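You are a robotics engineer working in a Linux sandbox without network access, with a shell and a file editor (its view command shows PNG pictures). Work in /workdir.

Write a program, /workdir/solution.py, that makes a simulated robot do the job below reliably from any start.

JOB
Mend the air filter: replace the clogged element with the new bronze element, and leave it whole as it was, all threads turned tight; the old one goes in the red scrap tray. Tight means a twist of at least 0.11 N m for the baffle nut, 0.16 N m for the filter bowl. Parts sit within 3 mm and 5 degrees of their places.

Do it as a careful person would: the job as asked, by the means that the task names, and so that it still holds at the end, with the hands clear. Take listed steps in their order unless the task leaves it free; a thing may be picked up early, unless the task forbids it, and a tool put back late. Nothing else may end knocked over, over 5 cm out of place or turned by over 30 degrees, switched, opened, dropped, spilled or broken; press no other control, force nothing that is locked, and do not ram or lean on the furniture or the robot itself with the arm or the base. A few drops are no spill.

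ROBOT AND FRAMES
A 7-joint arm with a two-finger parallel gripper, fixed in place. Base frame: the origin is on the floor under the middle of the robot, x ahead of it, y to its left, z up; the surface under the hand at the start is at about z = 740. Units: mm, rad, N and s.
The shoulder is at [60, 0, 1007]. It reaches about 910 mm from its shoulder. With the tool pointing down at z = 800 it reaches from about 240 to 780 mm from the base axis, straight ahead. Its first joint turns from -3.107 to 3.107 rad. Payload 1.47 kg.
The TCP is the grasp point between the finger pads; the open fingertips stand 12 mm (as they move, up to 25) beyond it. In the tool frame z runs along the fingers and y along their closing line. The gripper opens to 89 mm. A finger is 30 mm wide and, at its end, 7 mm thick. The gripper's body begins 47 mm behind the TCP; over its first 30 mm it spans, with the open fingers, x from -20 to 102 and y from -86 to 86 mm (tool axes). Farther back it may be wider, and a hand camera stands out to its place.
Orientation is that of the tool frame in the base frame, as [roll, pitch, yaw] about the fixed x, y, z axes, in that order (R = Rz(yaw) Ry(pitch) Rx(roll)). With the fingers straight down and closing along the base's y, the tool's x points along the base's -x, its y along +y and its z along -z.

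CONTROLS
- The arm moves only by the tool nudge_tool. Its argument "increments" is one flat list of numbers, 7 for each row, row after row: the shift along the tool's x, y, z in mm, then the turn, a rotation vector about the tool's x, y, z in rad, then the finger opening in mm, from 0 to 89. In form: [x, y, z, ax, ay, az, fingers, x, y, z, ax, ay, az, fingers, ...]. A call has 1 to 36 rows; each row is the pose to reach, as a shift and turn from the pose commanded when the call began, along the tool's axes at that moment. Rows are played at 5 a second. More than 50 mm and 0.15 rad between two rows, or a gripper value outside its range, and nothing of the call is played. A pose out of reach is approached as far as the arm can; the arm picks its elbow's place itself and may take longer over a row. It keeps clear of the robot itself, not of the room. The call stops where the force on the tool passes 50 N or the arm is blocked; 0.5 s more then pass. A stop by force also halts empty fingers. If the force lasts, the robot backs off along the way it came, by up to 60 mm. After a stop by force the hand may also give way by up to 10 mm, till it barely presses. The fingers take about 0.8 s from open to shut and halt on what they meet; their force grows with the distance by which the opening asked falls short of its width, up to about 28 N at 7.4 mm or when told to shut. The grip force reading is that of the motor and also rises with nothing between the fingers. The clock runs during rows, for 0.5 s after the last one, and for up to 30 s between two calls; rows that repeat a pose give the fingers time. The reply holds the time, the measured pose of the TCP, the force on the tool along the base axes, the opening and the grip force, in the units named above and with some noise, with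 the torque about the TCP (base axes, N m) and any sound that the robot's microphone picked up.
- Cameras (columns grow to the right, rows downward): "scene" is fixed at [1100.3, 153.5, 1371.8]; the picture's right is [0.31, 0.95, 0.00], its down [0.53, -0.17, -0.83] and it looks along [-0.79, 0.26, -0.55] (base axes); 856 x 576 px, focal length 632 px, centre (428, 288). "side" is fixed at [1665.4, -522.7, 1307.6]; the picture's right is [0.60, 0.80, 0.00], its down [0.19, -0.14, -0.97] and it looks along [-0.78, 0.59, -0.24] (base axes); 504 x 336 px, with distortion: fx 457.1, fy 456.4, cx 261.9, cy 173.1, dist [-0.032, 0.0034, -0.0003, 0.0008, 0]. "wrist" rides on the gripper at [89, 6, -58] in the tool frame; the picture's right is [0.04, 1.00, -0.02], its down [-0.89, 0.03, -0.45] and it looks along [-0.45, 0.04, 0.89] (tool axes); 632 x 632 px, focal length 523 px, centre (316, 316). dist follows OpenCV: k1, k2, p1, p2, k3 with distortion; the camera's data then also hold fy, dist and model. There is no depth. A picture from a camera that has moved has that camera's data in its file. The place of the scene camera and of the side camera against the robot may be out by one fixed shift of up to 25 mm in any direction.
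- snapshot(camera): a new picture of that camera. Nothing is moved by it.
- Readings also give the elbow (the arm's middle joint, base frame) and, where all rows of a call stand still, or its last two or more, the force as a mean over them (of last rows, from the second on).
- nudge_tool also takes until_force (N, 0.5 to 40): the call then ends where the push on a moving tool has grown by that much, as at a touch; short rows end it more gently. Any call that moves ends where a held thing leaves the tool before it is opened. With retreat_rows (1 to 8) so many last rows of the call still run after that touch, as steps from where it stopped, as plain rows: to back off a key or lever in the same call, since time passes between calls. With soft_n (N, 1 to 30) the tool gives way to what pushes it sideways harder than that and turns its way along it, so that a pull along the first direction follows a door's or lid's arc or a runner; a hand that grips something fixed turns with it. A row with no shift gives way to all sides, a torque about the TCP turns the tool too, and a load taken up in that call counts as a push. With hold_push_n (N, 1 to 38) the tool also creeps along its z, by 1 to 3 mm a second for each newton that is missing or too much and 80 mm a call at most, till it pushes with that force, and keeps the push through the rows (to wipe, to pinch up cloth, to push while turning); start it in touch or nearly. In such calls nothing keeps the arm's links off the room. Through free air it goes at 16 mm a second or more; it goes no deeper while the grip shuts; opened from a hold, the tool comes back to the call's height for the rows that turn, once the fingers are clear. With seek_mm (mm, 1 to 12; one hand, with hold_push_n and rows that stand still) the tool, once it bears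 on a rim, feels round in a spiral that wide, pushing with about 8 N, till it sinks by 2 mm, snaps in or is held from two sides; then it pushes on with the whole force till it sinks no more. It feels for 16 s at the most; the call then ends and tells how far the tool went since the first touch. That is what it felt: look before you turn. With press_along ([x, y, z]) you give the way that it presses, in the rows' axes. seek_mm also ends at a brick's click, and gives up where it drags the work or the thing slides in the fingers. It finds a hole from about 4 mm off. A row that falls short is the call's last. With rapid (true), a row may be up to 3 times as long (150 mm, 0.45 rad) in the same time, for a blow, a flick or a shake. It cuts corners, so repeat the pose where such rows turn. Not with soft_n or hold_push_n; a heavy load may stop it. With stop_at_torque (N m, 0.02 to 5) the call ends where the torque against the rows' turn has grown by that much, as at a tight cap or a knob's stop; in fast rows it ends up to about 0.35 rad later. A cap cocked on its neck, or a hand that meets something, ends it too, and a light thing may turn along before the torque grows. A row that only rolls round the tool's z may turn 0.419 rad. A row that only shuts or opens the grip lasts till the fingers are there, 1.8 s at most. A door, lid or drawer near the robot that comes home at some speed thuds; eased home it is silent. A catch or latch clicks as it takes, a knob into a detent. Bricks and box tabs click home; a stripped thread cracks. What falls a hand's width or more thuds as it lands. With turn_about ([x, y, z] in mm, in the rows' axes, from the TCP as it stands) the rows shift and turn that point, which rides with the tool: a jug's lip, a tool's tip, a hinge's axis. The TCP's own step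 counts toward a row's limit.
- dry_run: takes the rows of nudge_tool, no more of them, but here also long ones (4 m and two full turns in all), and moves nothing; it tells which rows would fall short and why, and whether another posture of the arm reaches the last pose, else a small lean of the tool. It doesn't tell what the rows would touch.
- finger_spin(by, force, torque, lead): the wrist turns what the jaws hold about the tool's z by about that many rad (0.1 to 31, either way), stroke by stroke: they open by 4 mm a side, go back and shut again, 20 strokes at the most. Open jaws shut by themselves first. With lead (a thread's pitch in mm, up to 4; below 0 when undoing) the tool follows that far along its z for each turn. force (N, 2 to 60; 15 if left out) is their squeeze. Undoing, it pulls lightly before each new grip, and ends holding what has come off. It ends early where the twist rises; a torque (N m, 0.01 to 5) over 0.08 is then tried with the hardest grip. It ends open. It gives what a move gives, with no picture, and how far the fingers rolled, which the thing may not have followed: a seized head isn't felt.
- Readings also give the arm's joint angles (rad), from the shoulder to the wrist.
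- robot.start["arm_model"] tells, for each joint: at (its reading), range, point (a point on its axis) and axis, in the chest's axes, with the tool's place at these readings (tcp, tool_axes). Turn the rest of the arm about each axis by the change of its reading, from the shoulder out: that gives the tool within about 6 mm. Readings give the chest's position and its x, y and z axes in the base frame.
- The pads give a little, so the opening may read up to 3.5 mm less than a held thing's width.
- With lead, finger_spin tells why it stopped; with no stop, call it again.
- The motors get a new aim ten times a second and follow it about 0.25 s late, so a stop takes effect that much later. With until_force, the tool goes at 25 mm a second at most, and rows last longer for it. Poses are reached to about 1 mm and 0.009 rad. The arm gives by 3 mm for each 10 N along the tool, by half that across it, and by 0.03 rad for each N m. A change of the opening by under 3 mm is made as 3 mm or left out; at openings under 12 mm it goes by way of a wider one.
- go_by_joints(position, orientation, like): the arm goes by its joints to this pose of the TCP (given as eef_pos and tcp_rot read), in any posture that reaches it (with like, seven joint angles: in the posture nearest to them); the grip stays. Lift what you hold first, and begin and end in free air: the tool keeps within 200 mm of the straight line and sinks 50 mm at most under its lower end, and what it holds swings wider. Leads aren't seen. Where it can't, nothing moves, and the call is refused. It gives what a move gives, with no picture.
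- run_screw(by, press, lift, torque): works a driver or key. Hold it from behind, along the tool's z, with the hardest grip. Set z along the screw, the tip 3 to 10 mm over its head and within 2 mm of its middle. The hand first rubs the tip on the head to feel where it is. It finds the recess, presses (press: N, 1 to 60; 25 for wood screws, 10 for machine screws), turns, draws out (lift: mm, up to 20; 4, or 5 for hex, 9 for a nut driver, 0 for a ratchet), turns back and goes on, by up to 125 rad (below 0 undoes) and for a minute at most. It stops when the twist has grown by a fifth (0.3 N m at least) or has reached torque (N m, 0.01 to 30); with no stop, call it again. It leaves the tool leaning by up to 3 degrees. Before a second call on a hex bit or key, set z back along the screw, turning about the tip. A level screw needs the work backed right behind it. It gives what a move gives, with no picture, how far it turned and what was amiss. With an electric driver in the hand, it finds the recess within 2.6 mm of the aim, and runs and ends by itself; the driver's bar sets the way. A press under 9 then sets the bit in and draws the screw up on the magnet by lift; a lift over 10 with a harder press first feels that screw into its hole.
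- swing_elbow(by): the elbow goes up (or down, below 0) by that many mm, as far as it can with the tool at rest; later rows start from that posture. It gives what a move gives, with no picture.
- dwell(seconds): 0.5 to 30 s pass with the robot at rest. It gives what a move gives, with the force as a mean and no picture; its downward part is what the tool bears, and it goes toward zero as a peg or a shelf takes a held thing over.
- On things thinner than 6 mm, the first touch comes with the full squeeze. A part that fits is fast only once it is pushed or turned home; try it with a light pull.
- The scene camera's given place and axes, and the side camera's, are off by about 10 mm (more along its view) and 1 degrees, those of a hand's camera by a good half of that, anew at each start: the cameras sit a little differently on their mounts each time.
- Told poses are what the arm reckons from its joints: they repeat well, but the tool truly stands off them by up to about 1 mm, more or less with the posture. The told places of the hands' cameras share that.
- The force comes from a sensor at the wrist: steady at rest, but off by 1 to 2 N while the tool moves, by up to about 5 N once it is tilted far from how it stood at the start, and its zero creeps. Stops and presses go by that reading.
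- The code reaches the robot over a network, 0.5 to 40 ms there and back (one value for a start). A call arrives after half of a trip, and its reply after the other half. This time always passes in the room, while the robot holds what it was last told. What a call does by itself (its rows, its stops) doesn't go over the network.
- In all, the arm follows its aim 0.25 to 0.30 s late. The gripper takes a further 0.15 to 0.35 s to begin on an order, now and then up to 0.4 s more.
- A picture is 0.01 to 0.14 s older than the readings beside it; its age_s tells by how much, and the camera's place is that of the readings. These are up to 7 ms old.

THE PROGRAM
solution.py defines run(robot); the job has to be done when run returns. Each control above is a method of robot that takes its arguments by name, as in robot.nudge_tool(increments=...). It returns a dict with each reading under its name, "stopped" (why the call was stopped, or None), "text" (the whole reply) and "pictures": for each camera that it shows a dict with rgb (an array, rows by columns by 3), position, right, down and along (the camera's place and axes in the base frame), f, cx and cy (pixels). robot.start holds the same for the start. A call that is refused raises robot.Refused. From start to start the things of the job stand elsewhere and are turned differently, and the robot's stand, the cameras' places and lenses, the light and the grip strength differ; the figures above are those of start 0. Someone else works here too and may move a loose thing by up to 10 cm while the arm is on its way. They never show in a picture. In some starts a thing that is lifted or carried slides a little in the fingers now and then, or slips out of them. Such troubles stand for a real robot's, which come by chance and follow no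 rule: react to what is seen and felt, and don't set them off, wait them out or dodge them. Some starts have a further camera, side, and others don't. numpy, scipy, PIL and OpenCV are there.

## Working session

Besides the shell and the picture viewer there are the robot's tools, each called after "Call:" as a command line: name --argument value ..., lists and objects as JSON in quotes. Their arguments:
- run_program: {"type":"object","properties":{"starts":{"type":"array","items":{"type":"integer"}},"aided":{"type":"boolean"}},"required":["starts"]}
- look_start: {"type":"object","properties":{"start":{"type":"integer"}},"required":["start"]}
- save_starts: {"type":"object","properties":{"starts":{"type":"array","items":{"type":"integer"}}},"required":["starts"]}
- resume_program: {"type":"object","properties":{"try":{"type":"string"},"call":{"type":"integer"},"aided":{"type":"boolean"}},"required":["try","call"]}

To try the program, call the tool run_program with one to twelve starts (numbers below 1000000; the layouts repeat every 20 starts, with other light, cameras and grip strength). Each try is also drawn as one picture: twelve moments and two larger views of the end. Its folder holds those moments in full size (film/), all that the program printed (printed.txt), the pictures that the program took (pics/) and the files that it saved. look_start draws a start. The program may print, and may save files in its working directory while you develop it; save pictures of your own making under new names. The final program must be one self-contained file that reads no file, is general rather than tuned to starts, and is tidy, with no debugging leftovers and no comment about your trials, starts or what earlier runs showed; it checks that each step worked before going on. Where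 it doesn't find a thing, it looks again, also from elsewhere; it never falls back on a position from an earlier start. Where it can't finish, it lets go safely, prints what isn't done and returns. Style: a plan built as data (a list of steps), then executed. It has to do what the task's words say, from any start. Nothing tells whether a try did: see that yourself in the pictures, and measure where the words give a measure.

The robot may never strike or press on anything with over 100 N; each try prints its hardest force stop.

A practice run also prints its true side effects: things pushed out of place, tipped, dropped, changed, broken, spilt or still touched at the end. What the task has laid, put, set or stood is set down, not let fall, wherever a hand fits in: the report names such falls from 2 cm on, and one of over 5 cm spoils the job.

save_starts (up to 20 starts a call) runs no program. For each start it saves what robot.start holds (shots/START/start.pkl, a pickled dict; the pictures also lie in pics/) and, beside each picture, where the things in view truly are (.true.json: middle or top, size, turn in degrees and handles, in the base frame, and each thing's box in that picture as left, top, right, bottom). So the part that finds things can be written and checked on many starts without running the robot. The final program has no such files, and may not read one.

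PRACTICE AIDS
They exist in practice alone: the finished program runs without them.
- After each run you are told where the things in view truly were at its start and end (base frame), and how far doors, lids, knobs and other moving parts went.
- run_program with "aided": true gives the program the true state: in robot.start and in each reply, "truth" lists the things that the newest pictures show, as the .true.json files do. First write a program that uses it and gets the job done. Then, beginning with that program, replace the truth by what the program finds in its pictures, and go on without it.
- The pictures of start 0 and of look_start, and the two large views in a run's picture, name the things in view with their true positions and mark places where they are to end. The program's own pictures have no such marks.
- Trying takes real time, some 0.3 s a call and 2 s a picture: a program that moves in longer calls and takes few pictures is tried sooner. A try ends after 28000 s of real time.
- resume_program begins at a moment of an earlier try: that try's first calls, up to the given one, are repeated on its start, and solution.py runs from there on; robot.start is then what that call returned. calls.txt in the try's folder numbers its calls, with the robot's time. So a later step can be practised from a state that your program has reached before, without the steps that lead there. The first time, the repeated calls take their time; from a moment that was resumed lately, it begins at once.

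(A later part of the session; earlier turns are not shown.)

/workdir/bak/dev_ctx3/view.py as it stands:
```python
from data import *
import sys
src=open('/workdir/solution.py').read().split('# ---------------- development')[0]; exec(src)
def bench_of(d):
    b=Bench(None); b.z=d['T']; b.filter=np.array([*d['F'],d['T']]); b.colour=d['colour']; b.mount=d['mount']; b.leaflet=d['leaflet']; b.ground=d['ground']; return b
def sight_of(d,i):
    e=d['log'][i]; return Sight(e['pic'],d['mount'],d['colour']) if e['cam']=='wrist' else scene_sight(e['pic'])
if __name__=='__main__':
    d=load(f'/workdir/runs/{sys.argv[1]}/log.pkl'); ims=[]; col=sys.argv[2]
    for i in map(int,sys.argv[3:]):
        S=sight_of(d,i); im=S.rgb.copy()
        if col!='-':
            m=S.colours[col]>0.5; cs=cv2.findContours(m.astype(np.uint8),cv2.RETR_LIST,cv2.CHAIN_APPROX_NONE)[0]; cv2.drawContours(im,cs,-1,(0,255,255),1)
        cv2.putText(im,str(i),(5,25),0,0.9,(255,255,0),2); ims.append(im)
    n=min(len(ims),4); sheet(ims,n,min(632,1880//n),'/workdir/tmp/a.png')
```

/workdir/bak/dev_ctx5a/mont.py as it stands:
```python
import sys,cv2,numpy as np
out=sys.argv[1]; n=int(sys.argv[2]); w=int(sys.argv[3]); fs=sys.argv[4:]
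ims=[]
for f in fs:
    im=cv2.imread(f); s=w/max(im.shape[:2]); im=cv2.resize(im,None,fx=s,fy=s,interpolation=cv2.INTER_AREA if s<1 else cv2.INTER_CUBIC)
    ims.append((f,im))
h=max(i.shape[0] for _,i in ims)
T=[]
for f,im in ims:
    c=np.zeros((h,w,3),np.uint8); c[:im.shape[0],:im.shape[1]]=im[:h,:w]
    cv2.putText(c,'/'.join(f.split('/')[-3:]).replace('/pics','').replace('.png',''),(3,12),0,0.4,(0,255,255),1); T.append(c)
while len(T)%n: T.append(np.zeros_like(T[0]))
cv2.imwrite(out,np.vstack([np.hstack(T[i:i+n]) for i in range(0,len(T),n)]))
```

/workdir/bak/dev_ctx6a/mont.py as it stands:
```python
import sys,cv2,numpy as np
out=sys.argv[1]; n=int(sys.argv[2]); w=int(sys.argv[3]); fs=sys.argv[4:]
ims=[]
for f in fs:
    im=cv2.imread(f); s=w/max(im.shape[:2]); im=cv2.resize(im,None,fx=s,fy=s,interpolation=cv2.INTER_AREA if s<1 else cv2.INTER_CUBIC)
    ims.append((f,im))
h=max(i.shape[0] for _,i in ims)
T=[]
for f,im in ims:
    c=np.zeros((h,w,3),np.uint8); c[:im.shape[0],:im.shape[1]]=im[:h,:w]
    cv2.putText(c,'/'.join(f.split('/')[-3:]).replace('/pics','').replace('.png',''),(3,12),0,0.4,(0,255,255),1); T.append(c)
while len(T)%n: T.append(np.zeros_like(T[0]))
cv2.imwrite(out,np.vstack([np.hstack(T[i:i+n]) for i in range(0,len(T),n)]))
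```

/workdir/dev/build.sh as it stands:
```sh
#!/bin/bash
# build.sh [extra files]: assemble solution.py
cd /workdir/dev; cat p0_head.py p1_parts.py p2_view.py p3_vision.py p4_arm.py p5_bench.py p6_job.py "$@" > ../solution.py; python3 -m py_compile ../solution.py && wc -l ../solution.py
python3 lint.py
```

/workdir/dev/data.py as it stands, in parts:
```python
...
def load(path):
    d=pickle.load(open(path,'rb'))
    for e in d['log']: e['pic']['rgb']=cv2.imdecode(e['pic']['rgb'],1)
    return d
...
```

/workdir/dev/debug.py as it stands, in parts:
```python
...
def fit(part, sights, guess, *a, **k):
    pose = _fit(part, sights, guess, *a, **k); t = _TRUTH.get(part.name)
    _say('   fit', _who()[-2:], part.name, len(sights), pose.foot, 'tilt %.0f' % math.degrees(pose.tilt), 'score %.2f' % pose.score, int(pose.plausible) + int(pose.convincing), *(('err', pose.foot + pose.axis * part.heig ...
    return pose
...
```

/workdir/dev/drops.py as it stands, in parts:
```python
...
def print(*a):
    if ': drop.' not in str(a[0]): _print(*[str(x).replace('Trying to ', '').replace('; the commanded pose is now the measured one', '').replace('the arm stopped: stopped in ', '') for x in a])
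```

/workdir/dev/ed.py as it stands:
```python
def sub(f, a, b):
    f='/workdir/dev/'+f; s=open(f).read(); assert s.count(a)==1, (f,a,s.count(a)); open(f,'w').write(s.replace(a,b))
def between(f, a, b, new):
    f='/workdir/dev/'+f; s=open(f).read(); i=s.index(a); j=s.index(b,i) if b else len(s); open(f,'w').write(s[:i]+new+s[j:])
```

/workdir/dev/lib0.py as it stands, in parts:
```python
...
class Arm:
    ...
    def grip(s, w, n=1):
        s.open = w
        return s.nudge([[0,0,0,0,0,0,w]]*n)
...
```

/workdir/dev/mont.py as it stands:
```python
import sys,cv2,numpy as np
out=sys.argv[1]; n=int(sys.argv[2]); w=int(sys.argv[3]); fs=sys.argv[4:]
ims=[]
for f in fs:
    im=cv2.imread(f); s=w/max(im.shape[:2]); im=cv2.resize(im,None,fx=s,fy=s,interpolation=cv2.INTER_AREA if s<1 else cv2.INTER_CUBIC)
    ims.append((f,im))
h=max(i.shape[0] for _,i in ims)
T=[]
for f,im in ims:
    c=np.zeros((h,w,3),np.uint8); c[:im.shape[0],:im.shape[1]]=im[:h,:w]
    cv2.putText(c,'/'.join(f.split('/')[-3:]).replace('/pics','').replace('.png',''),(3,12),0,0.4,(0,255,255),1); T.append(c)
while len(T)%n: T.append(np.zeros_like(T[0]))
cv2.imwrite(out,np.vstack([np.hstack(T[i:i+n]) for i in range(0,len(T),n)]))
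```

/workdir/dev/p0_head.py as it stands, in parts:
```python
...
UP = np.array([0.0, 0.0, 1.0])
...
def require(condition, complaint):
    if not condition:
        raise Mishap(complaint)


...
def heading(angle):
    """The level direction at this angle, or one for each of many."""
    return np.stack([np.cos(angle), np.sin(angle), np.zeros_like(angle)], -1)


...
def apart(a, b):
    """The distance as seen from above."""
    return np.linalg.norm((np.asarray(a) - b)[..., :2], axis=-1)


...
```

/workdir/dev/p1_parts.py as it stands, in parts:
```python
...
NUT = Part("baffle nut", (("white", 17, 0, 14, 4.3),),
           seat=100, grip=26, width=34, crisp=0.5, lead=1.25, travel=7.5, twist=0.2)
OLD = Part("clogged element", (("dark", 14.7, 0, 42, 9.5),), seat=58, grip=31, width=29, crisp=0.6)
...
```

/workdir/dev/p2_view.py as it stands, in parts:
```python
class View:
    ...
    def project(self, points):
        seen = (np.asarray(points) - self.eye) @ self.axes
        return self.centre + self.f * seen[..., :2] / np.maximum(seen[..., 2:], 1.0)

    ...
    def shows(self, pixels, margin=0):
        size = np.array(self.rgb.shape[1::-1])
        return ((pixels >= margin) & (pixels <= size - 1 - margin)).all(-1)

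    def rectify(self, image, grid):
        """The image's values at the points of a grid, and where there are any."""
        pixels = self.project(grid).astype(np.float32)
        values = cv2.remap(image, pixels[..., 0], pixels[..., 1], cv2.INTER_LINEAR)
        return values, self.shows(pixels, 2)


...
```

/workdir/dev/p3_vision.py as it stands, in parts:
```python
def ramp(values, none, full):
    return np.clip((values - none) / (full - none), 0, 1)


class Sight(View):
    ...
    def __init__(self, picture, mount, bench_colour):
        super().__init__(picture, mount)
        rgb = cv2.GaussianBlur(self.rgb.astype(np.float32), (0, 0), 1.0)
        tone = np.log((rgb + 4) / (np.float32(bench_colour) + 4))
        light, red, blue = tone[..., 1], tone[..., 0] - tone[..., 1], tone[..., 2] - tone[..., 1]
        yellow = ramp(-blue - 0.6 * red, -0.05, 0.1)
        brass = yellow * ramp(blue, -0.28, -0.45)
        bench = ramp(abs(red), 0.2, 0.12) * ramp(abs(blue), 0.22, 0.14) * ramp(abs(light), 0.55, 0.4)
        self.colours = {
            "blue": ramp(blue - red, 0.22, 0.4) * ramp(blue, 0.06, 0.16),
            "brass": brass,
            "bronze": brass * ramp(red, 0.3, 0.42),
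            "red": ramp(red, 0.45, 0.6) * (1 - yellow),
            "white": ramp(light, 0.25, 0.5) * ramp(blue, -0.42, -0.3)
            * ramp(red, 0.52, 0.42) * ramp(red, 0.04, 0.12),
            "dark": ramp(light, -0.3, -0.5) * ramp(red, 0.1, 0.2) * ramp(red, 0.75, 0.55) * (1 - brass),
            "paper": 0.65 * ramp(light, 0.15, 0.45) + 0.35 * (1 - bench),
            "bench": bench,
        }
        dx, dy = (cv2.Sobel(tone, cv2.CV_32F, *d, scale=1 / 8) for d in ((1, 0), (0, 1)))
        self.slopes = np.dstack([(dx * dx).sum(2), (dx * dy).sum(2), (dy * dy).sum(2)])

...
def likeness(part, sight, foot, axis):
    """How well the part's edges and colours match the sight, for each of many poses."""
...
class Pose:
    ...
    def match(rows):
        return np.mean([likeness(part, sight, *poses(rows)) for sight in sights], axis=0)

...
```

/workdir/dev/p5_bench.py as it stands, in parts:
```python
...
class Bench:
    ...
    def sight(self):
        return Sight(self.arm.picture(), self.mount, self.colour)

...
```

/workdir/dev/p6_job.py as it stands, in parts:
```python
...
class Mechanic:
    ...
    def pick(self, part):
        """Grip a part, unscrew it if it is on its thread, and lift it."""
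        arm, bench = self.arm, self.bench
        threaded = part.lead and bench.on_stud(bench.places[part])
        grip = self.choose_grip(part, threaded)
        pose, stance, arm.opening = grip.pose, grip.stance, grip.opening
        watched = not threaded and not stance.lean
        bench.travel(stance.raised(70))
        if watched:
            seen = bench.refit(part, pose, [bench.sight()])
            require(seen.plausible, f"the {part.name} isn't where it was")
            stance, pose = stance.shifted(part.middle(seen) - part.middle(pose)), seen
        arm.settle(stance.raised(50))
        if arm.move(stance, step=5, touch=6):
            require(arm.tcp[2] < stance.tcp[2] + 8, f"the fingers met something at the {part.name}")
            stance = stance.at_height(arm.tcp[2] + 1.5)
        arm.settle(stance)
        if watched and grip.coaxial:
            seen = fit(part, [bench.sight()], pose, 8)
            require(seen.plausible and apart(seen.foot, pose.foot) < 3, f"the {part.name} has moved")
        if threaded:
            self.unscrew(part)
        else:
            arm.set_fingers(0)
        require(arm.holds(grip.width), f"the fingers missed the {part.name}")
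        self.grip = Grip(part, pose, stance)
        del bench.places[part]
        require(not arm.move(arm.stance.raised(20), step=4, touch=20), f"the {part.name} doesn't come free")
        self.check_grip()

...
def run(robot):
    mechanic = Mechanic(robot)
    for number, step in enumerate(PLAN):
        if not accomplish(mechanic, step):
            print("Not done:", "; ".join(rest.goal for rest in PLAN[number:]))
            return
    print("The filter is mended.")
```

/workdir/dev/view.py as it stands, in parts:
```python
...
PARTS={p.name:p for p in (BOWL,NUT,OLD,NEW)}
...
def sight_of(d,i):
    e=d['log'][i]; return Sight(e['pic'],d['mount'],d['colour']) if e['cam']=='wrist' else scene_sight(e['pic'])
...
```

```bash
cd /workdir && for r in 201 205; do grep -n "fit \['take', 'pick'\]\|fit \['set_aside', 'pick'\]\|fit \['pick', 'refit'\]\|picture.*pick" runs/035_start$r/trace.txt | cut -c1-170 | head -30; done; grep -h "fit \['take', 'pick'\]" runs/035*/trace.txt runs/027*/trace.txt | sed 's/.*pick.\] //' | awk '{n=$1; for(i=1;i<=NF;i++) if($i=="score") print n, $(i+1)}' | sort | awk '{a[$1]=a[$1]" "$2} END{for(k in a) print k, a[k]}'
```

```text
162:   picture 17 wrist scrap>take>pick
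169:   picture 18 wrist scrap>take>pick
170:   fit ['take', 'pick'] clogged element 1 [108.  443.5 804.2] tilt 0 score 0.97 2 err [-1.   0.5  1.2] 0
211:   picture 23 wrist mount>take>pick
212:   fit ['pick', 'refit'] bronze element 1 [259.2 496.1 746.2] tilt 0 score 1.16 2 err [-0.8  0.1  1.2] 0
218:   picture 24 wrist mount>take>pick
219:   fit ['take', 'pick'] bronze element 1 [259.2 496.1 746.2] tilt 0 score 0.97 2 err [-0.8  0.1  1.2] 0
260:   picture 29 wrist mount>take>pick
261:   fit ['pick', 'refit'] baffle nut 1 [260.9 573.2 746.2] tilt 0 score 0.64 2 err [-0.1 -0.8  1.2] 0
265:   picture 30 wrist mount>take>pick
266:   fit ['take', 'pick'] baffle nut 1 [261.2 573.8 746.2] tilt 0 score 0.41 0 err [ 0.2 -0.2  1.2] 0
279:   picture 32 wrist mount>take>pick
280:   fit ['pick', 'refit'] baffle nut 1 [260.7 573.3 746.2] tilt 0 score 0.56 1 err [-0.3 -0.7  1.2] 0
284:   picture 33 wrist mount>take>pick
285:   fit ['take', 'pick'] baffle nut 1 [261.5 573.9 746.2] tilt 0 score 0.41 0 err [ 0.5 -0.1  1.2] 0
299:   picture 35 wrist mount>take>pick
300:   fit ['pick', 'refit'] baffle nut 1 [261.1 573.5 746.2] tilt 0 score 0.57 1 err [ 0.1 -0.5  1.2] 0
304:   picture 36 wrist mount>take>pick
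305:   fit ['take', 'pick'] baffle nut 1 [260.9 574.5 746.2] tilt 0 score 0.42 0 err [-0.1  0.5  1.2] 0
319:   picture 38 wrist mount>take>pick
320:   fit ['pick', 'refit'] baffle nut 1 [260.7 573.3 746.2] tilt 0 score 0.73 2 err [-0.3 -0.7  1.2] 0
327:   picture 39 wrist mount>take>pick
328:   fit ['take', 'pick'] baffle nut 1 [260.9 574.  746.2] tilt 0 score 0.41 0 err [-0.1 -0.   1.2] 0
341:   picture 41 wrist mount>take>pick
342:   fit ['pick', 'refit'] baffle nut 1 [261.2 573.5 746.2] tilt 0 score 0.66 2 err [ 0.2 -0.5  1.2] 0
346:   picture 42 wrist mount>take>pick
347:   fit ['take', 'pick'] baffle nut 1 [261.2 573.6 746.2] tilt 0 score 0.41 0 err [ 0.2 -0.4  1.2] 0
361:   picture 44 wrist mount>take>pick
362:   fit ['pick', 'refit'] baffle nut 1 [260.9 573.4 746.2] tilt 0 score 0.67 2 err [-0.1 -0.6  1.2] 0
366:   picture 45 wrist mount>take>pick
170:   picture 17 wrist scrap>take>pick
176:   picture 18 wrist scrap>take>pick
177:   fit ['take', 'pick'] clogged element 1 [461.2 -35.1 788.3] tilt 0 score 0.58 0 err [ 0.2 -0.1  0.3] 0
195:   picture 21 wrist scrap>take>pick
201:   picture 22 wrist scrap>take>pick
202:   fit ['take', 'pick'] clogged element 1 [461.7 -35.2 788.3] tilt 0 score 0.58 0 err [ 0.7 -0.2  0.3] 0
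224:   picture 25 wrist scrap>take>pick
229:   picture 26 wrist scrap>take>pick
230:   fit ['take', 'pick'] clogged element 1 [461.3 -35.3 788.3] tilt 0 score 0.60 1 err [ 0.3 -0.3  0.3] 0
279:   picture 31 wrist mount>take>pick
280:   fit ['pick', 'refit'] bronze element 1 [ 408.2 -256.4  730.3] tilt 0 score 1.10 2 err [ 0.2 -0.4  0.3] 0
284:   picture 32 wrist mount>take>pick
285:   fit ['take', 'pick'] bronze element 1 [ 407.8 -256.2  730.3] tilt 0 score 0.59 0 err [-0.2 -0.2  0.3] 0
304:   picture 34 wrist mount>take>pick
305:   fit ['pick', 'refit'] bronze element 1 [ 408.1 -256.3  730.3] tilt 0 score 1.11 2 err [ 0.1 -0.3  0.3] 0
309:   picture 35 wrist mount>take>pick
310:   fit ['take', 'pick'] bronze element 1 [ 407.5 -256.2  730.3] tilt 0 score 0.59 0 err [-0.5 -0.2  0.3] 0
329:   picture 37 wrist mount>take>pick
330:   fit ['pick', 'refit'] bronze element 1 [ 408.6 -256.6  730.3] tilt 0 score 1.11 2 err [ 0.6 -0.6  0.3] 0
336:   picture 38 wrist mount>take>pick
337:   fit ['take', 'pick'] bronze element 1 [ 407.8 -256.3  730.3] tilt 0 score 0.59 0 err [-0.2 -0.3  0.3] 0
356:   picture 40 wrist mount>take>pick
357:   fit ['pick', 'refit'] bronze element 1 [ 408.3 -256.3  730.3] tilt 0 score 1.10 2 err [ 0.3 -0.3  0.3] 0
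363:   picture 41 wrist mount>take>pick
364:   fit ['take', 'pick'] bronze element 1 [ 407.8 -256.1  730.3] tilt 0 score 0.59 0 err [-0.2 -0.1  0.3] 0
385:   picture 43 wrist mount>take>pick
386:   fit ['pick', 'refit'] bronze element 1 [ 407.9 -256.4  730.3] tilt 0 score 1.11 2 err [-0.1 -0.4  0.3] 0
390:   picture 44 wrist mount>take>pick
391:   fit ['take', 'pick'] bronze element 1 [ 407.9 -256.3  730.3] tilt 0 score 0.59 0 err [-0.1 -0.3  0.3] 0
411:   picture 46 wrist mount>take>pick
bronze  0.59 0.59 0.59 0.59 0.59 0.59 0.75 0.75 0.82 0.83 0.85 0.91 0.95 0.97 1.03 1.05 1.07 1.08 1.10 1.10 1.11 1.12 1.12 1.13 1.18 1.21 1.21
clogged  0.58 0.58 0.60 0.72 0.79 0.81 0.81 0.86 0.90 0.92 0.97 0.99 1.00 1.00 1.01 1.02 1.02 1.02 1.03 1.04 1.07 1.08 1.09 1.10 1.14
baffle  0.18 0.41 0.41 0.41 0.41 0.42 0.42 0.49 0.50 0.55 0.59 0.60 0.62 0.63 0.66 0.68 0.68 0.69 0.69 0.72 0.74 0.74 0.75 0.76 0.84 0.86 0.87 0.87
filter  0.78 0.79 0.80 0.80 0.80 0.81 0.82 0.83 0.83 0.84 0.85 0.86 0.86 0.87 0.87 0.87 0.87 0.88 0.89 0.90 0.90 0.96
```

```bash
cd /workdir && python3 dev/view.py 035_start201 white 28 29 30 && cp tmp/a.png tmp/b.png && python3 dev/view.py 035_start205 bronze 18 31 32 && python3 dev/mont.py tmp/c.png 1 1500 tmp/b.png tmp/a.png
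```

```text
(no output)
```

View /workdir/tmp/c.png

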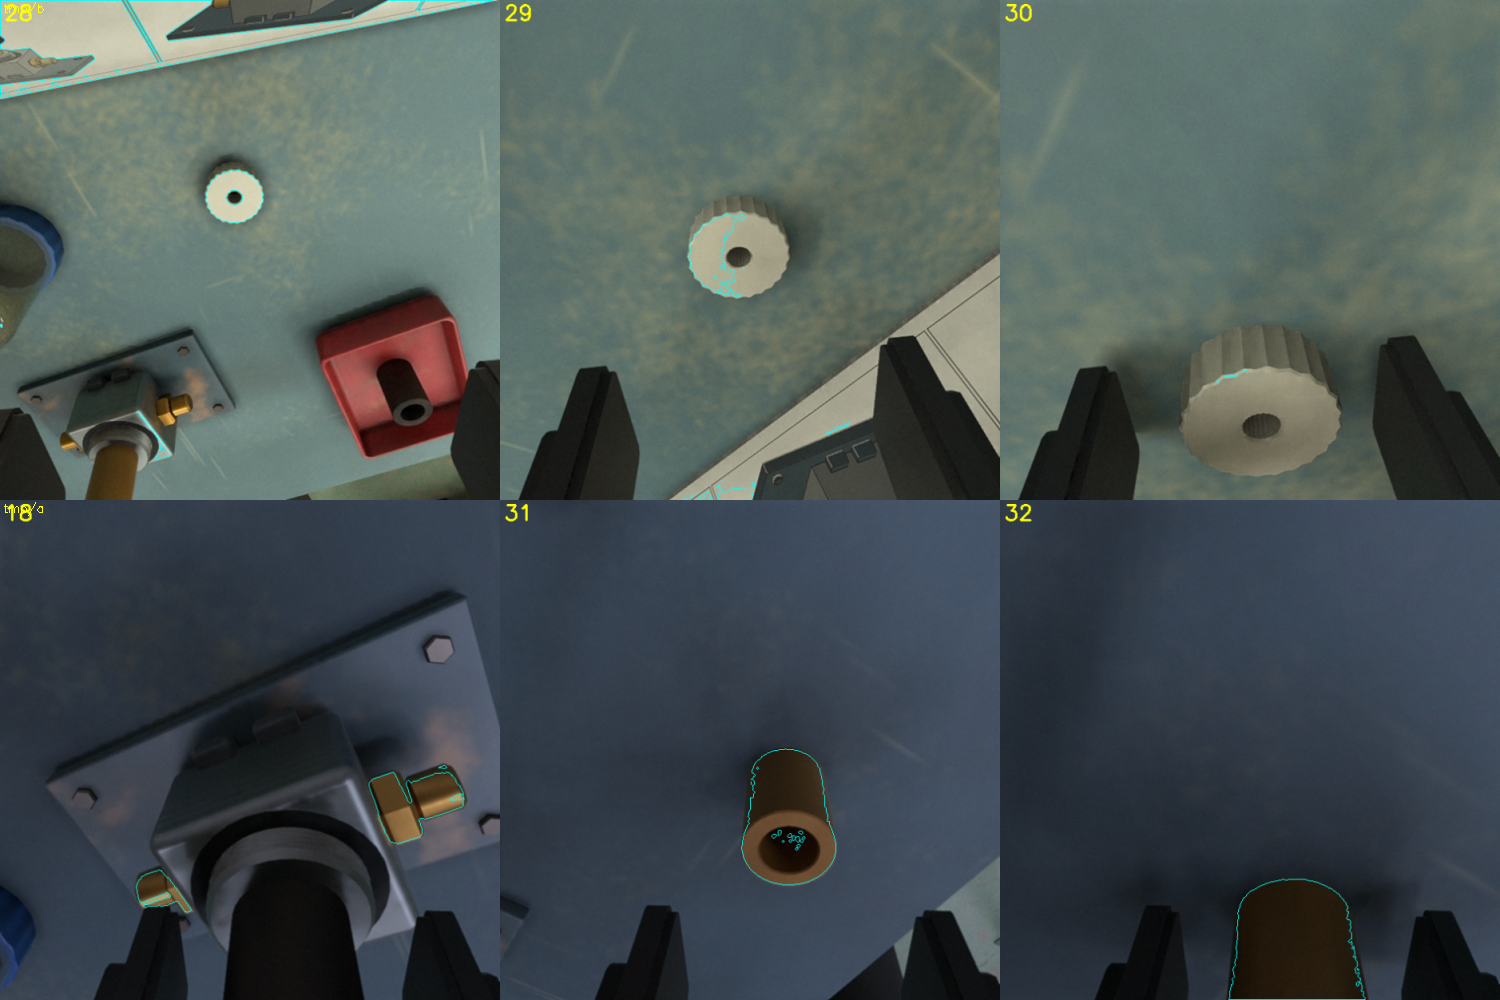

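```bash
cd /workdir/dev && cat > t_marg.py <<'EOF'
from view import *
import re, glob, pickle, collections
from multiprocessing import Pool
def one(run):
    cv2.setNumThreads(1)
    d=load(run+'/log.pkl'); last=[]; out=[]
    for l in open(run+'/trace.txt'):
        m=re.match(r'   picture (\d+) (\w+) (\S+)',l)
        if m: last.append(int(m[1])); tag=m[3]; continue
        m=re.match(r"   fit (\[.*?\]) (\w+ \w+) (\d) \[(.*?)\] tilt (\d+) score (\S+) (\d) err \[(.*?)\] (\d+)",l)
        if not m or 'likely' in m[1] or 'bowls' in m[1] or 'take_stock' in m[1]: continue
        err=np.array(m[8].split(),float); foot=np.array(m[4].split(),float); n=int(m[3]); part=PARTS[m[2]]
        if m[5]!='0' or d['log'][last[-1]]['cam']!='wrist': continue
        S=[sight_of(d,i) for i in last[-n:]]
        e,t=np.mean([likeness(part,s,foot[None],UP[None]) for s in S],axis=0)[:,0]
        vis=all(s.shows(s.project(foot+UP*7),10) for s in S)
        site=tag.split('>')[-1]+('.close' if m[1].endswith("'pick']") else '')+('.seat' if foot[2]>d['T']+30 and 'locate' in tag else '')
        out.append(dict(run=run[-12:],i=last[-1],site=site,part=part.name,true=np.linalg.norm(err)<3.5 and m[9] in('0','180'),e=e,t=t,vis=vis,foot=foot,n=n,who=m[1]))
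    return out
if __name__=='__main__':
    runs=sorted(sum([glob.glob(f'/workdir/runs/{p}_*') for p in sys.argv[1:]],[]))
    R=sum(Pool(6).map(one,runs),[]); pickle.dump(R,open('marg.pkl','wb'))
    G=collections.defaultdict(list)
    for r in R:
        if r['true'] and r['vis']: G[r['part'],r['site']].append(r)
    for k in sorted(G):
        g=G[k]; e=sorted(g,key=lambda r:r['e']); t=sorted(g,key=lambda r:r['t'])
        print(k,len(g),'e',np.round([r['e'] for r in e[:3]]+[np.median([r['e'] for r in g])],2),e[0]['run'],e[0]['i'],'t',np.round([r['t'] for r in t[:3]]+[np.median([r['t'] for r in g])],2),t[0]['run'],t[0]['i'])
EOF
nproc; time python3 t_marg.py 026 027 028 029 035
```

```text
2
('baffle nut', 'carry_to') 37 e [0.29 0.33 0.48 0.63] 029_start153 26 t [0.   0.   0.   0.05] 027_start125 13
('baffle nut', 'check_seat') 25 e [0.56 0.56 0.57 0.6 ] 029_start157 94 t [0.54 0.55 0.56 0.66] 027_start128 33
('baffle nut', 'examine') 5 e [0.69 0.7  0.72 0.72] 029_start157 20 t [0.64 0.76 0.76 0.76] 028_start155 24
('baffle nut', 'locate') 63 e [0.36 0.53 0.66 0.74] 027_start144 27 t [0.29 0.58 0.59 0.66] 027_start144 27
('baffle nut', 'locate.seat') 8 e [0.74 0.74 0.78 0.79] 035_start205 12 t [0.58 0.58 0.64 0.64] 029_start155 22
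('baffle nut', 'pick') 34 e [0.5  0.5  0.5  0.62] 035_start201 44 t [0.11 0.15 0.18 0.62] 035_start201 32
('baffle nut', 'pick.close') 32 e [0.41 0.41 0.41 0.59] 035_start201 30 t [0.   0.   0.   0.15] 027_start125 30
('bronze element', 'carry_to') 25 e [0.28 0.42 0.54 0.75] 029_start157 25 t [0.11 0.3  0.49 0.81] 029_start157 25
('bronze element', 'check_seat') 25 e [0.72 0.72 0.73 0.76] 035_start201 27 t [0.81 0.81 0.82 0.87] 027_start140 30
('bronze element', 'examine') 9 e [0.74 0.76 0.77 0.77] 035_start204 25 t [0.7  0.77 0.77 0.78] 027_start140 25
('bronze element', 'locate') 45 e [0.42 0.43 0.72 0.79] 029_start154 47 t [0.12 0.13 0.66 0.8 ] 029_start154 47
('bronze element', 'pick') 38 e [0.72 0.73 0.73 0.76] 029_start153 36 t [0.72 0.76 0.81 0.89] 027_start142 23
('bronze element', 'pick.close') 38 e [0.48 0.49 0.49 0.66] 035_start205 44 t [0.23 0.23 0.23 0.63] 035_start205 35
('bronze element', 'survey') 39 e [0.21 0.26 0.33 0.81] 027_start146 8 t [0.38 0.39 0.39 0.9 ] 026_start146 8
('clogged element', 'carry_to') 28 e [0.55 0.59 0.64 0.74] 035_start205 27 t [0.13 0.19 0.19 0.31] 035_start205 27
('clogged element', 'locate') 53 e [0.81 0.82 0.86 0.88] 035_start204 44 t [0.52 0.59 0.59 0.71] 027_start149 21
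('clogged element', 'locate.seat') 71 e [0.82 0.82 0.83 0.86] 035_start204 16 t [0.63 0.63 0.67 0.92] 035_start205 20
('clogged element', 'pick') 40 e [0.79 0.79 0.79 0.83] 028_start150 26 t [0.68 0.7  0.71 0.88] 035_start205 21
('clogged element', 'pick.close') 40 e [0.49 0.5  0.53 0.7 ] 035_start205 18 t [0.12 0.12 0.16 0.65] 035_start205 26
('filter bowl', 'carry_to') 47 e [0.29 0.3  0.42 0.63] 029_start154 72 t [0.17 0.22 0.3  0.55] 029_start154 75
('filter bowl', 'check_seat') 24 e [0.56 0.56 0.58 0.62] 029_start157 113 t [0.42 0.42 0.43 0.59] 027_start147 46
('filter bowl', 'locate') 60 e [0.4  0.41 0.62 0.68] 029_start154 96 t [0.54 0.56 0.56 0.81] 035_start210 12
('filter bowl', 'locate.seat') 72 e [0.65 0.65 0.65 0.69] 035_start204 9 t [0.57 0.57 0.59 0.7 ] 035_start210 10
('filter bowl', 'pick') 30 e [0.59 0.6  0.61 0.65] 035_start204 38 t [0.59 0.65 0.65 0.75] 027_start141 38
('filter bowl', 'pick.close') 30 e [0.53 0.53 0.55 0.62] 035_start204 39 t [0.47 0.48 0.5  0.58] 027_start141 39
('filter bowl', 'survey') 58 e [0.42 0.42 0.45 0.61] 026_start140 8 t [0.46 0.48 0.57 0.69] 027_start141 8
real	0m40.096s
user	1m12.706s
sys	0m5.170s
```

```bash
cd /workdir/dev && python3 - <<'EOF'
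import pickle, collections, numpy as np
R=pickle.load(open('marg.pkl','rb'))
G=collections.defaultdict(list)
for r in R:
    if not r['true'] and r['vis'] and r['run'][:3] in('027','035','026'): G[r['part'],r['site']].append(r)
for k in sorted(G):
    g=sorted(G[k],key=lambda r:-r['e']-0.4*r['t'])
    print(k,len(g),' '.join('%.2f/%.2f'%(r['e'],r['t']) for r in g[:40:2]))
EOF
```

```text
('baffle nut', 'carry_to') 29 0.68/0.17 0.67/0.06 0.63/0.09 0.65/0.00 0.61/0.08 0.62/0.03 0.59/0.00 0.20/0.51 0.28/0.19 0.23/0.25 0.25/0.20 0.10/0.46 0.16/0.29 0.13/0.29 0.09/0.24
('baffle nut', 'locate') 47 0.25/0.54 0.28/0.31 0.27/0.34 0.19/0.48 0.20/0.38 0.20/0.36 0.21/0.28 0.21/0.27 0.20/0.29 0.21/0.26 0.21/0.27 0.21/0.24 0.24/0.17 0.14/0.34 0.09/0.43 0.18/0.18 0.10/0.34 0.11/0.30 0.10/0.32 0.11/0.29
('baffle nut', 'locate.seat') 52 0.79/0.63 0.78/0.66 0.78/0.64 0.79/0.63 0.77/0.66 0.78/0.63 0.77/0.63 0.77/0.63 0.77/0.64 0.77/0.63 0.77/0.63 0.75/0.66 0.76/0.63 0.76/0.63 0.75/0.63 0.73/0.64 0.76/0.57 0.73/0.64 0.73/0.63 0.35/0.00
('baffle nut', 'pick.close') 1 0.18/0.00
('bronze element', 'carry_to') 9 0.72/0.94 0.33/0.23 0.36/0.08 0.24/0.24 0.05/0.44
('bronze element', 'locate') 50 0.45/0.51 0.44/0.23 0.43/0.24 0.27/0.40 0.36/0.11 0.33/0.13 0.32/0.11 0.29/0.19 0.24/0.30 0.23/0.31 0.24/0.22 0.26/0.13 0.26/0.09 0.19/0.25 0.19/0.22 0.20/0.21 0.21/0.16 0.20/0.18 0.21/0.10 0.20/0.12
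('bronze element', 'locate.seat') 10 0.40/0.24 0.25/0.15 0.26/0.10 0.25/0.09 0.25/0.04
('bronze element', 'pick') 1 0.18/0.00
('bronze element', 'survey') 133 0.57/0.89 0.59/0.68 0.48/0.94 0.47/0.92 0.44/0.90 0.50/0.74 0.31/0.77 0.25/0.24 0.12/0.46 0.13/0.31 0.12/0.32 0.12/0.25 0.11/0.23 0.18/0.06 0.17/0.05 0.14/0.11 0.16/0.06 0.17/0.00 0.15/0.00 0.15/0.00
('clogged element', 'carry_to') 1 0.85/0.35
('clogged element', 'locate') 1 0.40/0.53
('clogged element', 'locate.seat') 13 0.32/0.75 0.31/0.51 0.25/0.63 0.26/0.48 0.27/0.24 0.31/0.13 0.22/0.08
('filter bowl', 'carry_to') 14 0.69/0.60 0.63/0.51 0.62/0.52 0.57/0.46 0.31/0.28 0.34/0.10 0.24/0.31
('filter bowl', 'locate') 4 0.44/0.19 0.29/0.34
('filter bowl', 'locate.seat') 13 0.46/0.00 0.42/0.00 0.42/0.00 0.41/0.00 0.36/0.00 0.34/0.00 0.31/0.00
('filter bowl', 'survey') 23 0.44/0.78 0.42/0.77 0.41/0.75 0.42/0.46 0.41/0.43 0.38/0.49 0.40/0.40 0.42/0.35 0.28/0.64 0.40/0.27 0.37/0.30 0.35/0.17
```

```bash
cd /workdir/dev && cat > t_tone.py <<'EOF'
from view import *
import pickle, collections
R=pickle.load(open('marg.pkl','rb'))
G=collections.defaultdict(list)
for r in R:
    if r['site'] in('locate','locate.seat','check_seat') and r['e']>0.55 and r['t']>0.25 and r['vis']: G[r['run']].append(r)
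out=collections.defaultdict(list)
for run,g in G.items():
    d=load(f'/workdir/runs/{run}/log.pkl')
    for r in g:
        s=sight_of(d,r['i']); part=PARTS[r['part']]; rgb=cv2.GaussianBlur(s.rgb.astype(np.float32),(0,0),1.0)
        tone=np.log((rgb+4)/(np.float32(d['colour'])+4)); v=s.eye-r['foot']; a0=math.atan2(v[1],v[0])
        if part is NUT: P=r['foot']+UP*14+11*heading(np.linspace(0,6.2,30))
        else: P=r['foot']+UP*part.pieces[0][3]/2+part.radius*heading(a0+np.linspace(-.8,.8,30))
        t=np.median(s.rectify(tone,P[None])[0][0],axis=0)
        out[r['part'],r['site']].append((t[1],t[0]-t[1],t[2]-t[1],run))
for k in sorted(out):
    o=out[k]; A=np.array([x[:3] for x in o])
    print(k,len(o),*[f"{n} {A[:,j].min():.2f}({o[A[:,j].argmin()][3][-3:]})..{A[:,j].max():.2f}({o[A[:,j].argmax()][3][-3:]})" for j,n in enumerate(('light','red','blue'))])
EOF
python3 t_tone.py
```

```text
('baffle nut', 'check_seat') 26 light 0.40(128)..0.78(156) red 0.16(142)..0.33(140) blue -0.16(156)..0.03(204)
('baffle nut', 'locate') 72 light 0.45(154)..0.87(156) red 0.15(205)..0.33(140) blue -0.15(156)..0.03(125)
('baffle nut', 'locate.seat') 64 light 0.47(141)..0.81(156) red 0.15(205)..0.33(140) blue -0.15(156)..0.02(125)
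('bronze element', 'check_seat') 27 light -0.97(141)..-0.47(150) red 0.40(157)..0.58(128) blue -0.79(156)..-0.43(143)
('bronze element', 'locate') 47 light -1.09(151)..-0.34(156) red 0.29(156)..0.57(150) blue -1.03(150)..-0.37(144)
('clogged element', 'locate') 57 light -2.30(142)..-1.22(156) red 0.16(154)..0.99(144) blue -0.54(156)..-0.05(154)
('clogged element', 'locate.seat') 71 light -1.66(141)..-1.11(204) red 0.15(205)..0.39(125) blue -0.37(156)..-0.05(125)
('filter bowl', 'check_seat') 24 light -1.07(211)..-0.59(202) red -0.12(207)..0.07(200) blue 0.21(141)..0.38(211)
('filter bowl', 'locate') 58 light -1.48(211)..-0.74(157) red -0.43(205)..-0.12(153) blue 0.19(141)..0.39(140)
('filter bowl', 'locate.seat') 72 light -1.02(141)..-0.58(202) red -0.32(205)..-0.04(152) blue 0.26(155)..0.47(211)
```

```bash
cd /workdir/dev && python3 - <<'EOF'
from ed import *
sub('p1_parts.py','width=34, crisp=0.5,','width=34, crisp=0.43,')
sub('p3_vision.py','"white": ramp(light, 0.25, 0.5)','"white": ramp(light, 0.22, 0.45)')
sub('p6_job.py','''        if watched and grip.coaxial:
            seen = fit(part, [bench.sight()], pose, 8)
            require(seen.plausible and apart(seen.foot, pose.foot) < 3, f"the {part.name} has moved")
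''','''        if watched and grip.coaxial:  # between the fingers it is shaded, and only partly in view
            seen = fit(part, [bench.sight()], pose, 8)
            require(seen.score > 0.6 * part.crisp and apart(seen.foot, pose.foot) < 3, f"the {part.name} has moved")
''')
EOF
./build.sh debug.py
```

```text
1315 ../solution.py
```

Call:
run_program --starts '[201,205,212,213,214,215,216,217,218,219,220,223]' --aided true

```text
start 201: the program ran to its end; ended at 841 s after 284 calls; force stops 0; side effects: none; picture: runs/036_start201/film.png
truly, at the start (base frame, mm): bronze element middle [260.0, 496.0, 766.0], turned 6.0 degrees; baffle nut middle [109.0, 443.0, 855.0], turned -107.0 degrees; filter bowl middle [109.0, 443.0, 847.0], turned -3.0 degrees; clogged element middle [109.0, 443.0, 824.0], turned -3.0 degrees; red scrap tray top [313.0, 372.0, 749.0], turned -91.0 degrees
truly, at the end (base frame, mm): bronze element middle [109.0, 443.0, 824.0], turned 0.0 degrees; baffle nut middle [109.0, 443.0, 852.0], turned -39.0 degrees; filter bowl middle [109.0, 443.0, 847.0], turned 90.0 degrees; clogged element middle [314.0, 373.0, 770.0], turned -42.0 degrees; red scrap tray top [313.0, 372.0, 749.0], turned -91.0 degrees; scrap tray middle [313.0, 372.0, 760.0], turned -91.0 degrees; filter leaflet middle [344.0, 734.0, 878.0], turned -14.0 degrees
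   in hand filter bowl [-0.8 -0.1  8.3] tilt 0 t 181.3
Trying to unscrew the baffle nut and lay it aside: the arm stopped: stopped in row 14: the held thing left the tool; the commanded pose is now the measured one.
The filter is mended.
filter err [-0.8  0.5] z err 1.2 time 840.9 pics 42

start 205: the program ran to its end; ended at 902 s after 281 calls; force stops 0; side effects: none; picture: runs/036_start205/film.png
truly, at the start (base frame, mm): bronze element middle [408.0, -256.0, 751.0], turned -7.0 degrees; baffle nut middle [461.0, -35.0, 837.0], turned -76.0 degrees; filter bowl middle [461.0, -35.0, 831.0], turned -76.0 degrees; clogged element middle [461.0, -35.0, 809.0], turned -76.0 degrees; red scrap tray top [591.0, -314.0, 734.0], turned 119.0 degrees
truly, at the end (base frame, mm): bronze element middle [462.0, -35.0, 809.0], turned 24.0 degrees; baffle nut middle [461.0, -35.0, 837.0], turned 0.0 degrees; filter bowl middle [461.0, -35.0, 831.0], turned 11.0 degrees; clogged element middle [589.0, -314.0, 755.0], turned -80.0 degrees; red scrap tray top [591.0, -314.0, 734.0], turned 119.0 degrees; scrap tray middle [591.0, -314.0, 745.0], turned 119.0 degrees; yellow hose plug middle [751.0, -604.0, 738.0], turned 22.0 degrees; filter leaflet middle [761.0, 21.0, 863.0], turned -67.0 degrees
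The filter is mended.
filter err [ 0.5 -0.2] z err 0.5 time 902.0 pics 42

start 212: the program ran to its end; ended at 907 s after 301 calls; force stops 0; side effects: none; picture: runs/036_start212/film.png
truly, at the start (base frame, mm): bronze element middle [541.0, 429.0, 752.0], turned 148.0 degrees; baffle nut middle [301.0, 619.0, 838.0], turned -53.0 degrees; filter bowl middle [301.0, 619.0, 832.0], turned -53.0 degrees; clogged element middle [301.0, 619.0, 810.0], turned -53.0 degrees; red scrap tray top [314.0, 450.0, 735.0], turned 26.0 degrees
truly, at the end (base frame, mm): bronze element middle [301.0, 620.0, 810.0], turned -45.0 degrees; baffle nut middle [301.0, 619.0, 838.0], turned 8.0 degrees; filter bowl middle [301.0, 619.0, 832.0], turned 34.0 degrees; clogged element middle [315.0, 447.0, 756.0], turned -37.0 degrees; red scrap tray top [314.0, 450.0, 735.0], turned 26.0 degrees; scrap tray middle [314.0, 450.0, 746.0], turned 26.0 degrees; filter leaflet middle [515.0, 717.0, 864.0], turned -53.0 degrees
The filter is mended.
filter err [-0.4 -0.2] z err -0.4 time 906.8 pics 45

start 213: the program ran to its end; ended at 877 s after 284 calls; force stops 0; side effects: none; picture: runs/036_start213/film.png
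truly, at the start (base frame, mm): bronze element middle [258.0, 408.0, 752.0], turned -63.0 degrees; baffle nut middle [24.0, 504.0, 838.0], turned 6.0 degrees; filter bowl middle [24.0, 504.0, 833.0], turned 161.0 degrees; clogged element middle [24.0, 504.0, 810.0], turned 6.0 degrees; red scrap tray top [183.0, 547.0, 735.0], turned 127.0 degrees
truly, at the end (base frame, mm): bronze element middle [24.0, 504.0, 810.0], turned 51.0 degrees; baffle nut middle [24.0, 504.0, 838.0], turned 63.0 degrees; filter bowl middle [24.0, 504.0, 832.0], turned 75.0 degrees; clogged element middle [182.0, 546.0, 756.0], turned -9.0 degrees; red scrap tray top [183.0, 547.0, 735.0], turned 127.0 degrees; scrap tray middle [183.0, 547.0, 746.0], turned 127.0 degrees; filter leaflet middle [38.0, 816.0, 864.0], turned -4.0 degrees
The filter is mended.
filter err [0.2 0. ] z err 0.4 time 877.2 pics 42

start 214: the program ran to its end; ended at 873 s after 297 calls; force stops 0; side effects: none; picture: runs/036_start214/film.png
truly, at the start (base frame, mm): bronze element middle [259.0, 451.0, 758.0], turned -33.0 degrees; baffle nut middle [32.0, 465.0, 845.0], turned -57.0 degrees; filter bowl middle [32.0, 465.0, 838.0], turned 7.0 degrees; clogged element middle [32.0, 465.0, 816.0], turned 7.0 degrees; red scrap tray top [179.0, 526.0, 741.0], turned -160.0 degrees
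truly, at the end (base frame, mm): bronze element middle [33.0, 465.0, 816.0], turned -9.0 degrees; baffle nut middle [32.0, 465.0, 844.0], turned -171.0 degrees; filter bowl middle [32.0, 465.0, 839.0], turned -85.0 degrees; clogged element middle [180.0, 525.0, 762.0], turned -1.0 degrees; red scrap tray top [179.0, 526.0, 741.0], turned -160.0 degrees; scrap tray middle [179.0, 526.0, 752.0], turned -160.0 degrees; filter leaflet middle [-14.0, 773.0, 870.0], turned -1.0 degrees
   in hand clogged element [ 0.8 -0.  18.8] tilt 1 t 435.4
The filter is mended.
filter err [ 0.5 -0.4] z err 0.3 time 872.5 pics 42

start 215: the program ran to its end; ended at 1124 s after 434 calls; force stops 0; side effects: none; picture: runs/036_start215/film.png
truly, at the start (base frame, mm): bronze element middle [325.0, 548.0, 755.0], turned 4.0 degrees; baffle nut middle [146.0, 520.0, 841.0], turned 2.0 degrees; filter bowl middle [146.0, 520.0, 837.0], turned -172.0 degrees; clogged element middle [146.0, 520.0, 813.0], turned 2.0 degrees; red scrap tray top [349.0, 453.0, 738.0], turned -169.0 degrees; scrap tray middle [349.0, 453.0, 749.0], turned -169.0 degrees
truly, at the end (base frame, mm): bronze element middle [145.0, 521.0, 813.0], turned -98.0 degrees; baffle nut middle [146.0, 520.0, 841.0], turned 166.0 degrees; filter bowl middle [146.0, 520.0, 836.0], turned 148.0 degrees; clogged element middle [350.0, 453.0, 759.0], turned -9.0 degrees; red scrap tray top [349.0, 453.0, 738.0], turned -169.0 degrees; scrap tray middle [349.0, 453.0, 749.0], turned -169.0 degrees; filter leaflet middle [155.0, 747.0, 867.0], turned 17.0 degrees
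Trying to unscrew the filter bowl and stand it aside: the arm stopped: stopped in row 4: the held thing left the tool; the commanded pose is now the measured one.
Trying to seat the bronze element: the arm stopped: stopped in row 4: the held thing left the tool; the commanded pose is now the measured one.
Trying to screw the filter bowl on tight: the arm stopped: stopped in row 4: the held thing left the tool; the commanded pose is now the measured one.
The filter is mended.
filter err [-0.5 -0. ] z err 0.1 time 1124.1 pics 60

start 216: the program ran to its end; ended at 918 s after 359 calls; force stops 0; side effects: none; picture: runs/036_start216/film.png
truly, at the start (base frame, mm): bronze element middle [506.0, 467.0, 764.0], turned -21.0 degrees; baffle nut middle [111.0, 465.0, 852.0], turned 151.0 degrees; filter bowl middle [111.0, 465.0, 846.0], turned -95.0 degrees; clogged element middle [111.0, 465.0, 822.0], turned -1.0 degrees; red scrap tray top [359.0, 541.0, 747.0], turned -106.0 degrees; filter leaflet middle [189.0, 778.0, 876.0], turned -3.0 degrees
truly, at the end (base frame, mm): bronze element middle [111.0, 465.0, 822.0], turned 6.0 degrees; baffle nut middle [111.0, 465.0, 850.0], turned -68.0 degrees; filter bowl middle [111.0, 465.0, 844.0], turned 173.0 degrees; clogged element middle [360.0, 540.0, 768.0], turned 7.0 degrees; red scrap tray top [359.0, 541.0, 747.0], turned -106.0 degrees; scrap tray middle [359.0, 541.0, 758.0], turned -106.0 degrees; filter leaflet middle [189.0, 778.0, 876.0], turned -3.0 degrees; yellow hose plug middle [756.0, 653.0, 751.0], turned 49.0 degrees
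Trying to unscrew the baffle nut and lay it aside: the arm stopped: stopped in row 15: the held thing left the tool; the commanded pose is now the measured one.
Trying to seat the bronze element: the arm stopped: stopped in row 4: the held thing left the tool; the commanded pose is now the measured one.
Trying to seat the bronze element: the arm can't get there.
Trying to seat the bronze element: the arm stopped: stopped in row 2: the held thing left the tool; the commanded pose is now the measured one.
The filter is mended.
filter err [ 0.1 -0.6] z err -0.5 time 918.0 pics 51

start 217: the program ran to its end; ended at 854 s after 292 calls; force stops 0; side effects: none; picture: runs/036_start217/film.png
truly, at the start (base frame, mm): bronze element middle [161.0, 364.0, 767.0], turned 115.0 degrees; baffle nut middle [100.0, 472.0, 853.0], turned 96.0 degrees; filter bowl middle [100.0, 472.0, 848.0], turned 101.0 degrees; clogged element middle [100.0, 472.0, 825.0], turned 7.0 degrees; red scrap tray top [253.0, 431.0, 750.0], turned 100.0 degrees; scrap tray middle [253.0, 431.0, 761.0], turned 100.0 degrees; filter leaflet middle [288.0, 749.0, 878.0], turned 8.0 degrees
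truly, at the end (base frame, mm): bronze element middle [100.0, 472.0, 825.0], turned 137.0 degrees; baffle nut middle [100.0, 472.0, 853.0], turned 173.0 degrees; filter bowl middle [100.0, 472.0, 847.0], turned 6.0 degrees; clogged element middle [253.0, 430.0, 771.0], turned -24.0 degrees; red scrap tray top [253.0, 431.0, 750.0], turned 100.0 degrees; scrap tray middle [253.0, 431.0, 761.0], turned 100.0 degrees; filter leaflet middle [288.0, 749.0, 878.0], turned 8.0 degrees
The filter is mended.
filter err [ 0.  -0.2] z err 0.1 time 854.5 pics 43

start 218: the program ran to its end; ended at 904 s after 313 calls; force stops 0; side effects: none; picture: runs/036_start218/film.png
truly, at the start (base frame, mm): bronze element middle [375.0, 338.0, 759.0], turned 174.0 degrees; baffle nut middle [67.0, 458.0, 845.0], turned 5.0 degrees; filter bowl middle [67.0, 458.0, 840.0], turned 74.0 degrees; clogged element middle [67.0, 458.0, 817.0], turned 5.0 degrees; red scrap tray top [230.0, 440.0, 742.0], turned -7.0 degrees; scrap tray middle [230.0, 440.0, 753.0], turned -7.0 degrees
truly, at the end (base frame, mm): bronze element middle [68.0, 459.0, 817.0], turned -121.0 degrees; baffle nut middle [67.0, 458.0, 845.0], turned 82.0 degrees; filter bowl middle [67.0, 458.0, 839.0], turned -20.0 degrees; clogged element middle [230.0, 438.0, 763.0], turned -3.0 degrees; red scrap tray top [230.0, 440.0, 742.0], turned -7.0 degrees; scrap tray middle [230.0, 440.0, 753.0], turned -7.0 degrees; filter leaflet middle [65.0, 675.0, 871.0], turned 11.0 degrees
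The filter is mended.
filter err [ 0.3 -0.4] z err 0.0 time 904.2 pics 42

start 219: the program ran to its end; ended at 910 s after 342 calls; force stops 0; side effects: none; picture: runs/036_start219/film.png
truly, at the start (base frame, mm): bronze element middle [563.0, 392.0, 756.0], turned 51.0 degrees; baffle nut middle [177.0, 461.0, 844.0], turned -3.0 degrees; filter bowl middle [177.0, 461.0, 837.0], turned -12.0 degrees; clogged element middle [177.0, 461.0, 814.0], turned -12.0 degrees; red scrap tray top [431.0, 491.0, 739.0], turned -117.0 degrees
truly, at the end (base frame, mm): bronze element middle [178.0, 461.0, 814.0], turned 92.0 degrees; baffle nut middle [177.0, 461.0, 842.0], turned -109.0 degrees; filter bowl middle [177.0, 461.0, 837.0], turned -105.0 degrees; clogged element middle [431.0, 489.0, 760.0], turned 60.0 degrees; red scrap tray top [431.0, 491.0, 739.0], turned -117.0 degrees; scrap tray middle [431.0, 491.0, 750.0], turned -117.0 degrees; filter leaflet middle [425.0, 756.0, 868.0], turned -12.0 degrees; yellow hose plug middle [822.0, 461.0, 743.0], turned 85.0 degrees
Trying to put the clogged element in the scrap tray: the arm stopped: stopped in row 7: the held thing left the tool; the commanded pose is now the measured one.
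The filter is mended.
filter err [ 0.9 -0.1] z err 0.6 time 909.8 pics 51

start 220: the program ran to its end; ended at 978 s after 364 calls; force stops 0; side effects: none; picture: runs/036_start220/film.png
truly, at the start (base frame, mm): bronze element middle [691.0, 326.0, 761.0], turned -160.0 degrees; baffle nut middle [323.0, 412.0, 848.0], turned -100.0 degrees; filter bowl middle [323.0, 412.0, 843.0], turned -110.0 degrees; clogged element middle [323.0, 412.0, 819.0], turned -11.0 degrees; red scrap tray top [520.0, 391.0, 744.0], turned 157.0 degrees
truly, at the end (base frame, mm): bronze element middle [324.0, 413.0, 819.0], turned -129.0 degrees; baffle nut middle [323.0, 412.0, 847.0], turned -162.0 degrees; filter bowl middle [323.0, 412.0, 841.0], turned 100.0 degrees; clogged element middle [521.0, 391.0, 765.0], turned -28.0 degrees; red scrap tray top [520.0, 391.0, 744.0], turned 157.0 degrees; scrap tray middle [520.0, 391.0, 755.0], turned 157.0 degrees; filter leaflet middle [491.0, 687.0, 873.0], turned 1.0 degrees
   in hand filter bowl [-0.1 -0.9 23.8] tilt 1 t 199.8
Trying to unscrew the baffle nut and lay it aside: the arm stopped: stopped in row 4: the held thing left the tool; the commanded pose is now the measured one.
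The filter is mended.
filter err [0.3 0.1] z err -0.2 time 977.7 pics 54

start 223: the program ran to its end; ended at 973 s after 406 calls; force stops 0; side effects: none; picture: runs/036_start223/film.png
truly, at the start (base frame, mm): bronze element middle [23.0, 556.0, 765.0], turned 81.0 degrees; baffle nut middle [-11.0, 471.0, 851.0], turned 15.0 degrees; filter bowl middle [-11.0, 471.0, 846.0], turned -80.0 degrees; clogged element middle [-11.0, 471.0, 823.0], turned 15.0 degrees; red scrap tray top [226.0, 494.0, 748.0], turned 96.0 degrees
truly, at the end (base frame, mm): bronze element middle [-11.0, 471.0, 823.0], turned 121.0 degrees; baffle nut middle [-11.0, 471.0, 851.0], turned 126.0 degrees; filter bowl middle [18.0, 639.0, 771.0], turned 116.0 degrees; clogged element middle [226.0, 494.0, 769.0], turned -20.0 degrees; red scrap tray top [226.0, 494.0, 748.0], turned 96.0 degrees; filter leaflet middle [-69.0, 734.0, 876.0], turned 25.0 degrees; scrap tray middle [226.0, 494.0, 759.0], turned 96.0 degrees
Trying to put the clogged element in the scrap tray: the arm stopped: stopped in row 3: the held thing left the tool; the commanded pose is now the measured one.
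Trying to screw the baffle nut on tight: the arm stopped: stopped in row 6: the held thing left the tool; the commanded pose is now the measured one.
Trying to screw the baffle nut on tight: the fingers met something at the baffle nut.
   in hand baffle nut [-1.1  0.3  0.1] tilt 9 t 673.2
Trying to screw the filter bowl on tight: the arm stopped: stopped in row 7: the held thing left the tool; the commanded pose is now the measured one.
Trying to screw the filter bowl on tight: the filter bowl is hemmed in.
Trying to screw the filter bowl on tight: the filter bowl is hemmed in.
Trying to screw the filter bowl on tight: the filter bowl is hemmed in.
Trying to screw the filter bowl on tight: the filter bowl is hemmed in.
Trying to screw the filter bowl on tight: the filter bowl is hemmed in.
Not done: screw the filter bowl on tight; see that the clogged element is still in the tray; take the hand clear
filter err [-0.1 -0.1] z err 0.1 time 972.7 pics 63
```

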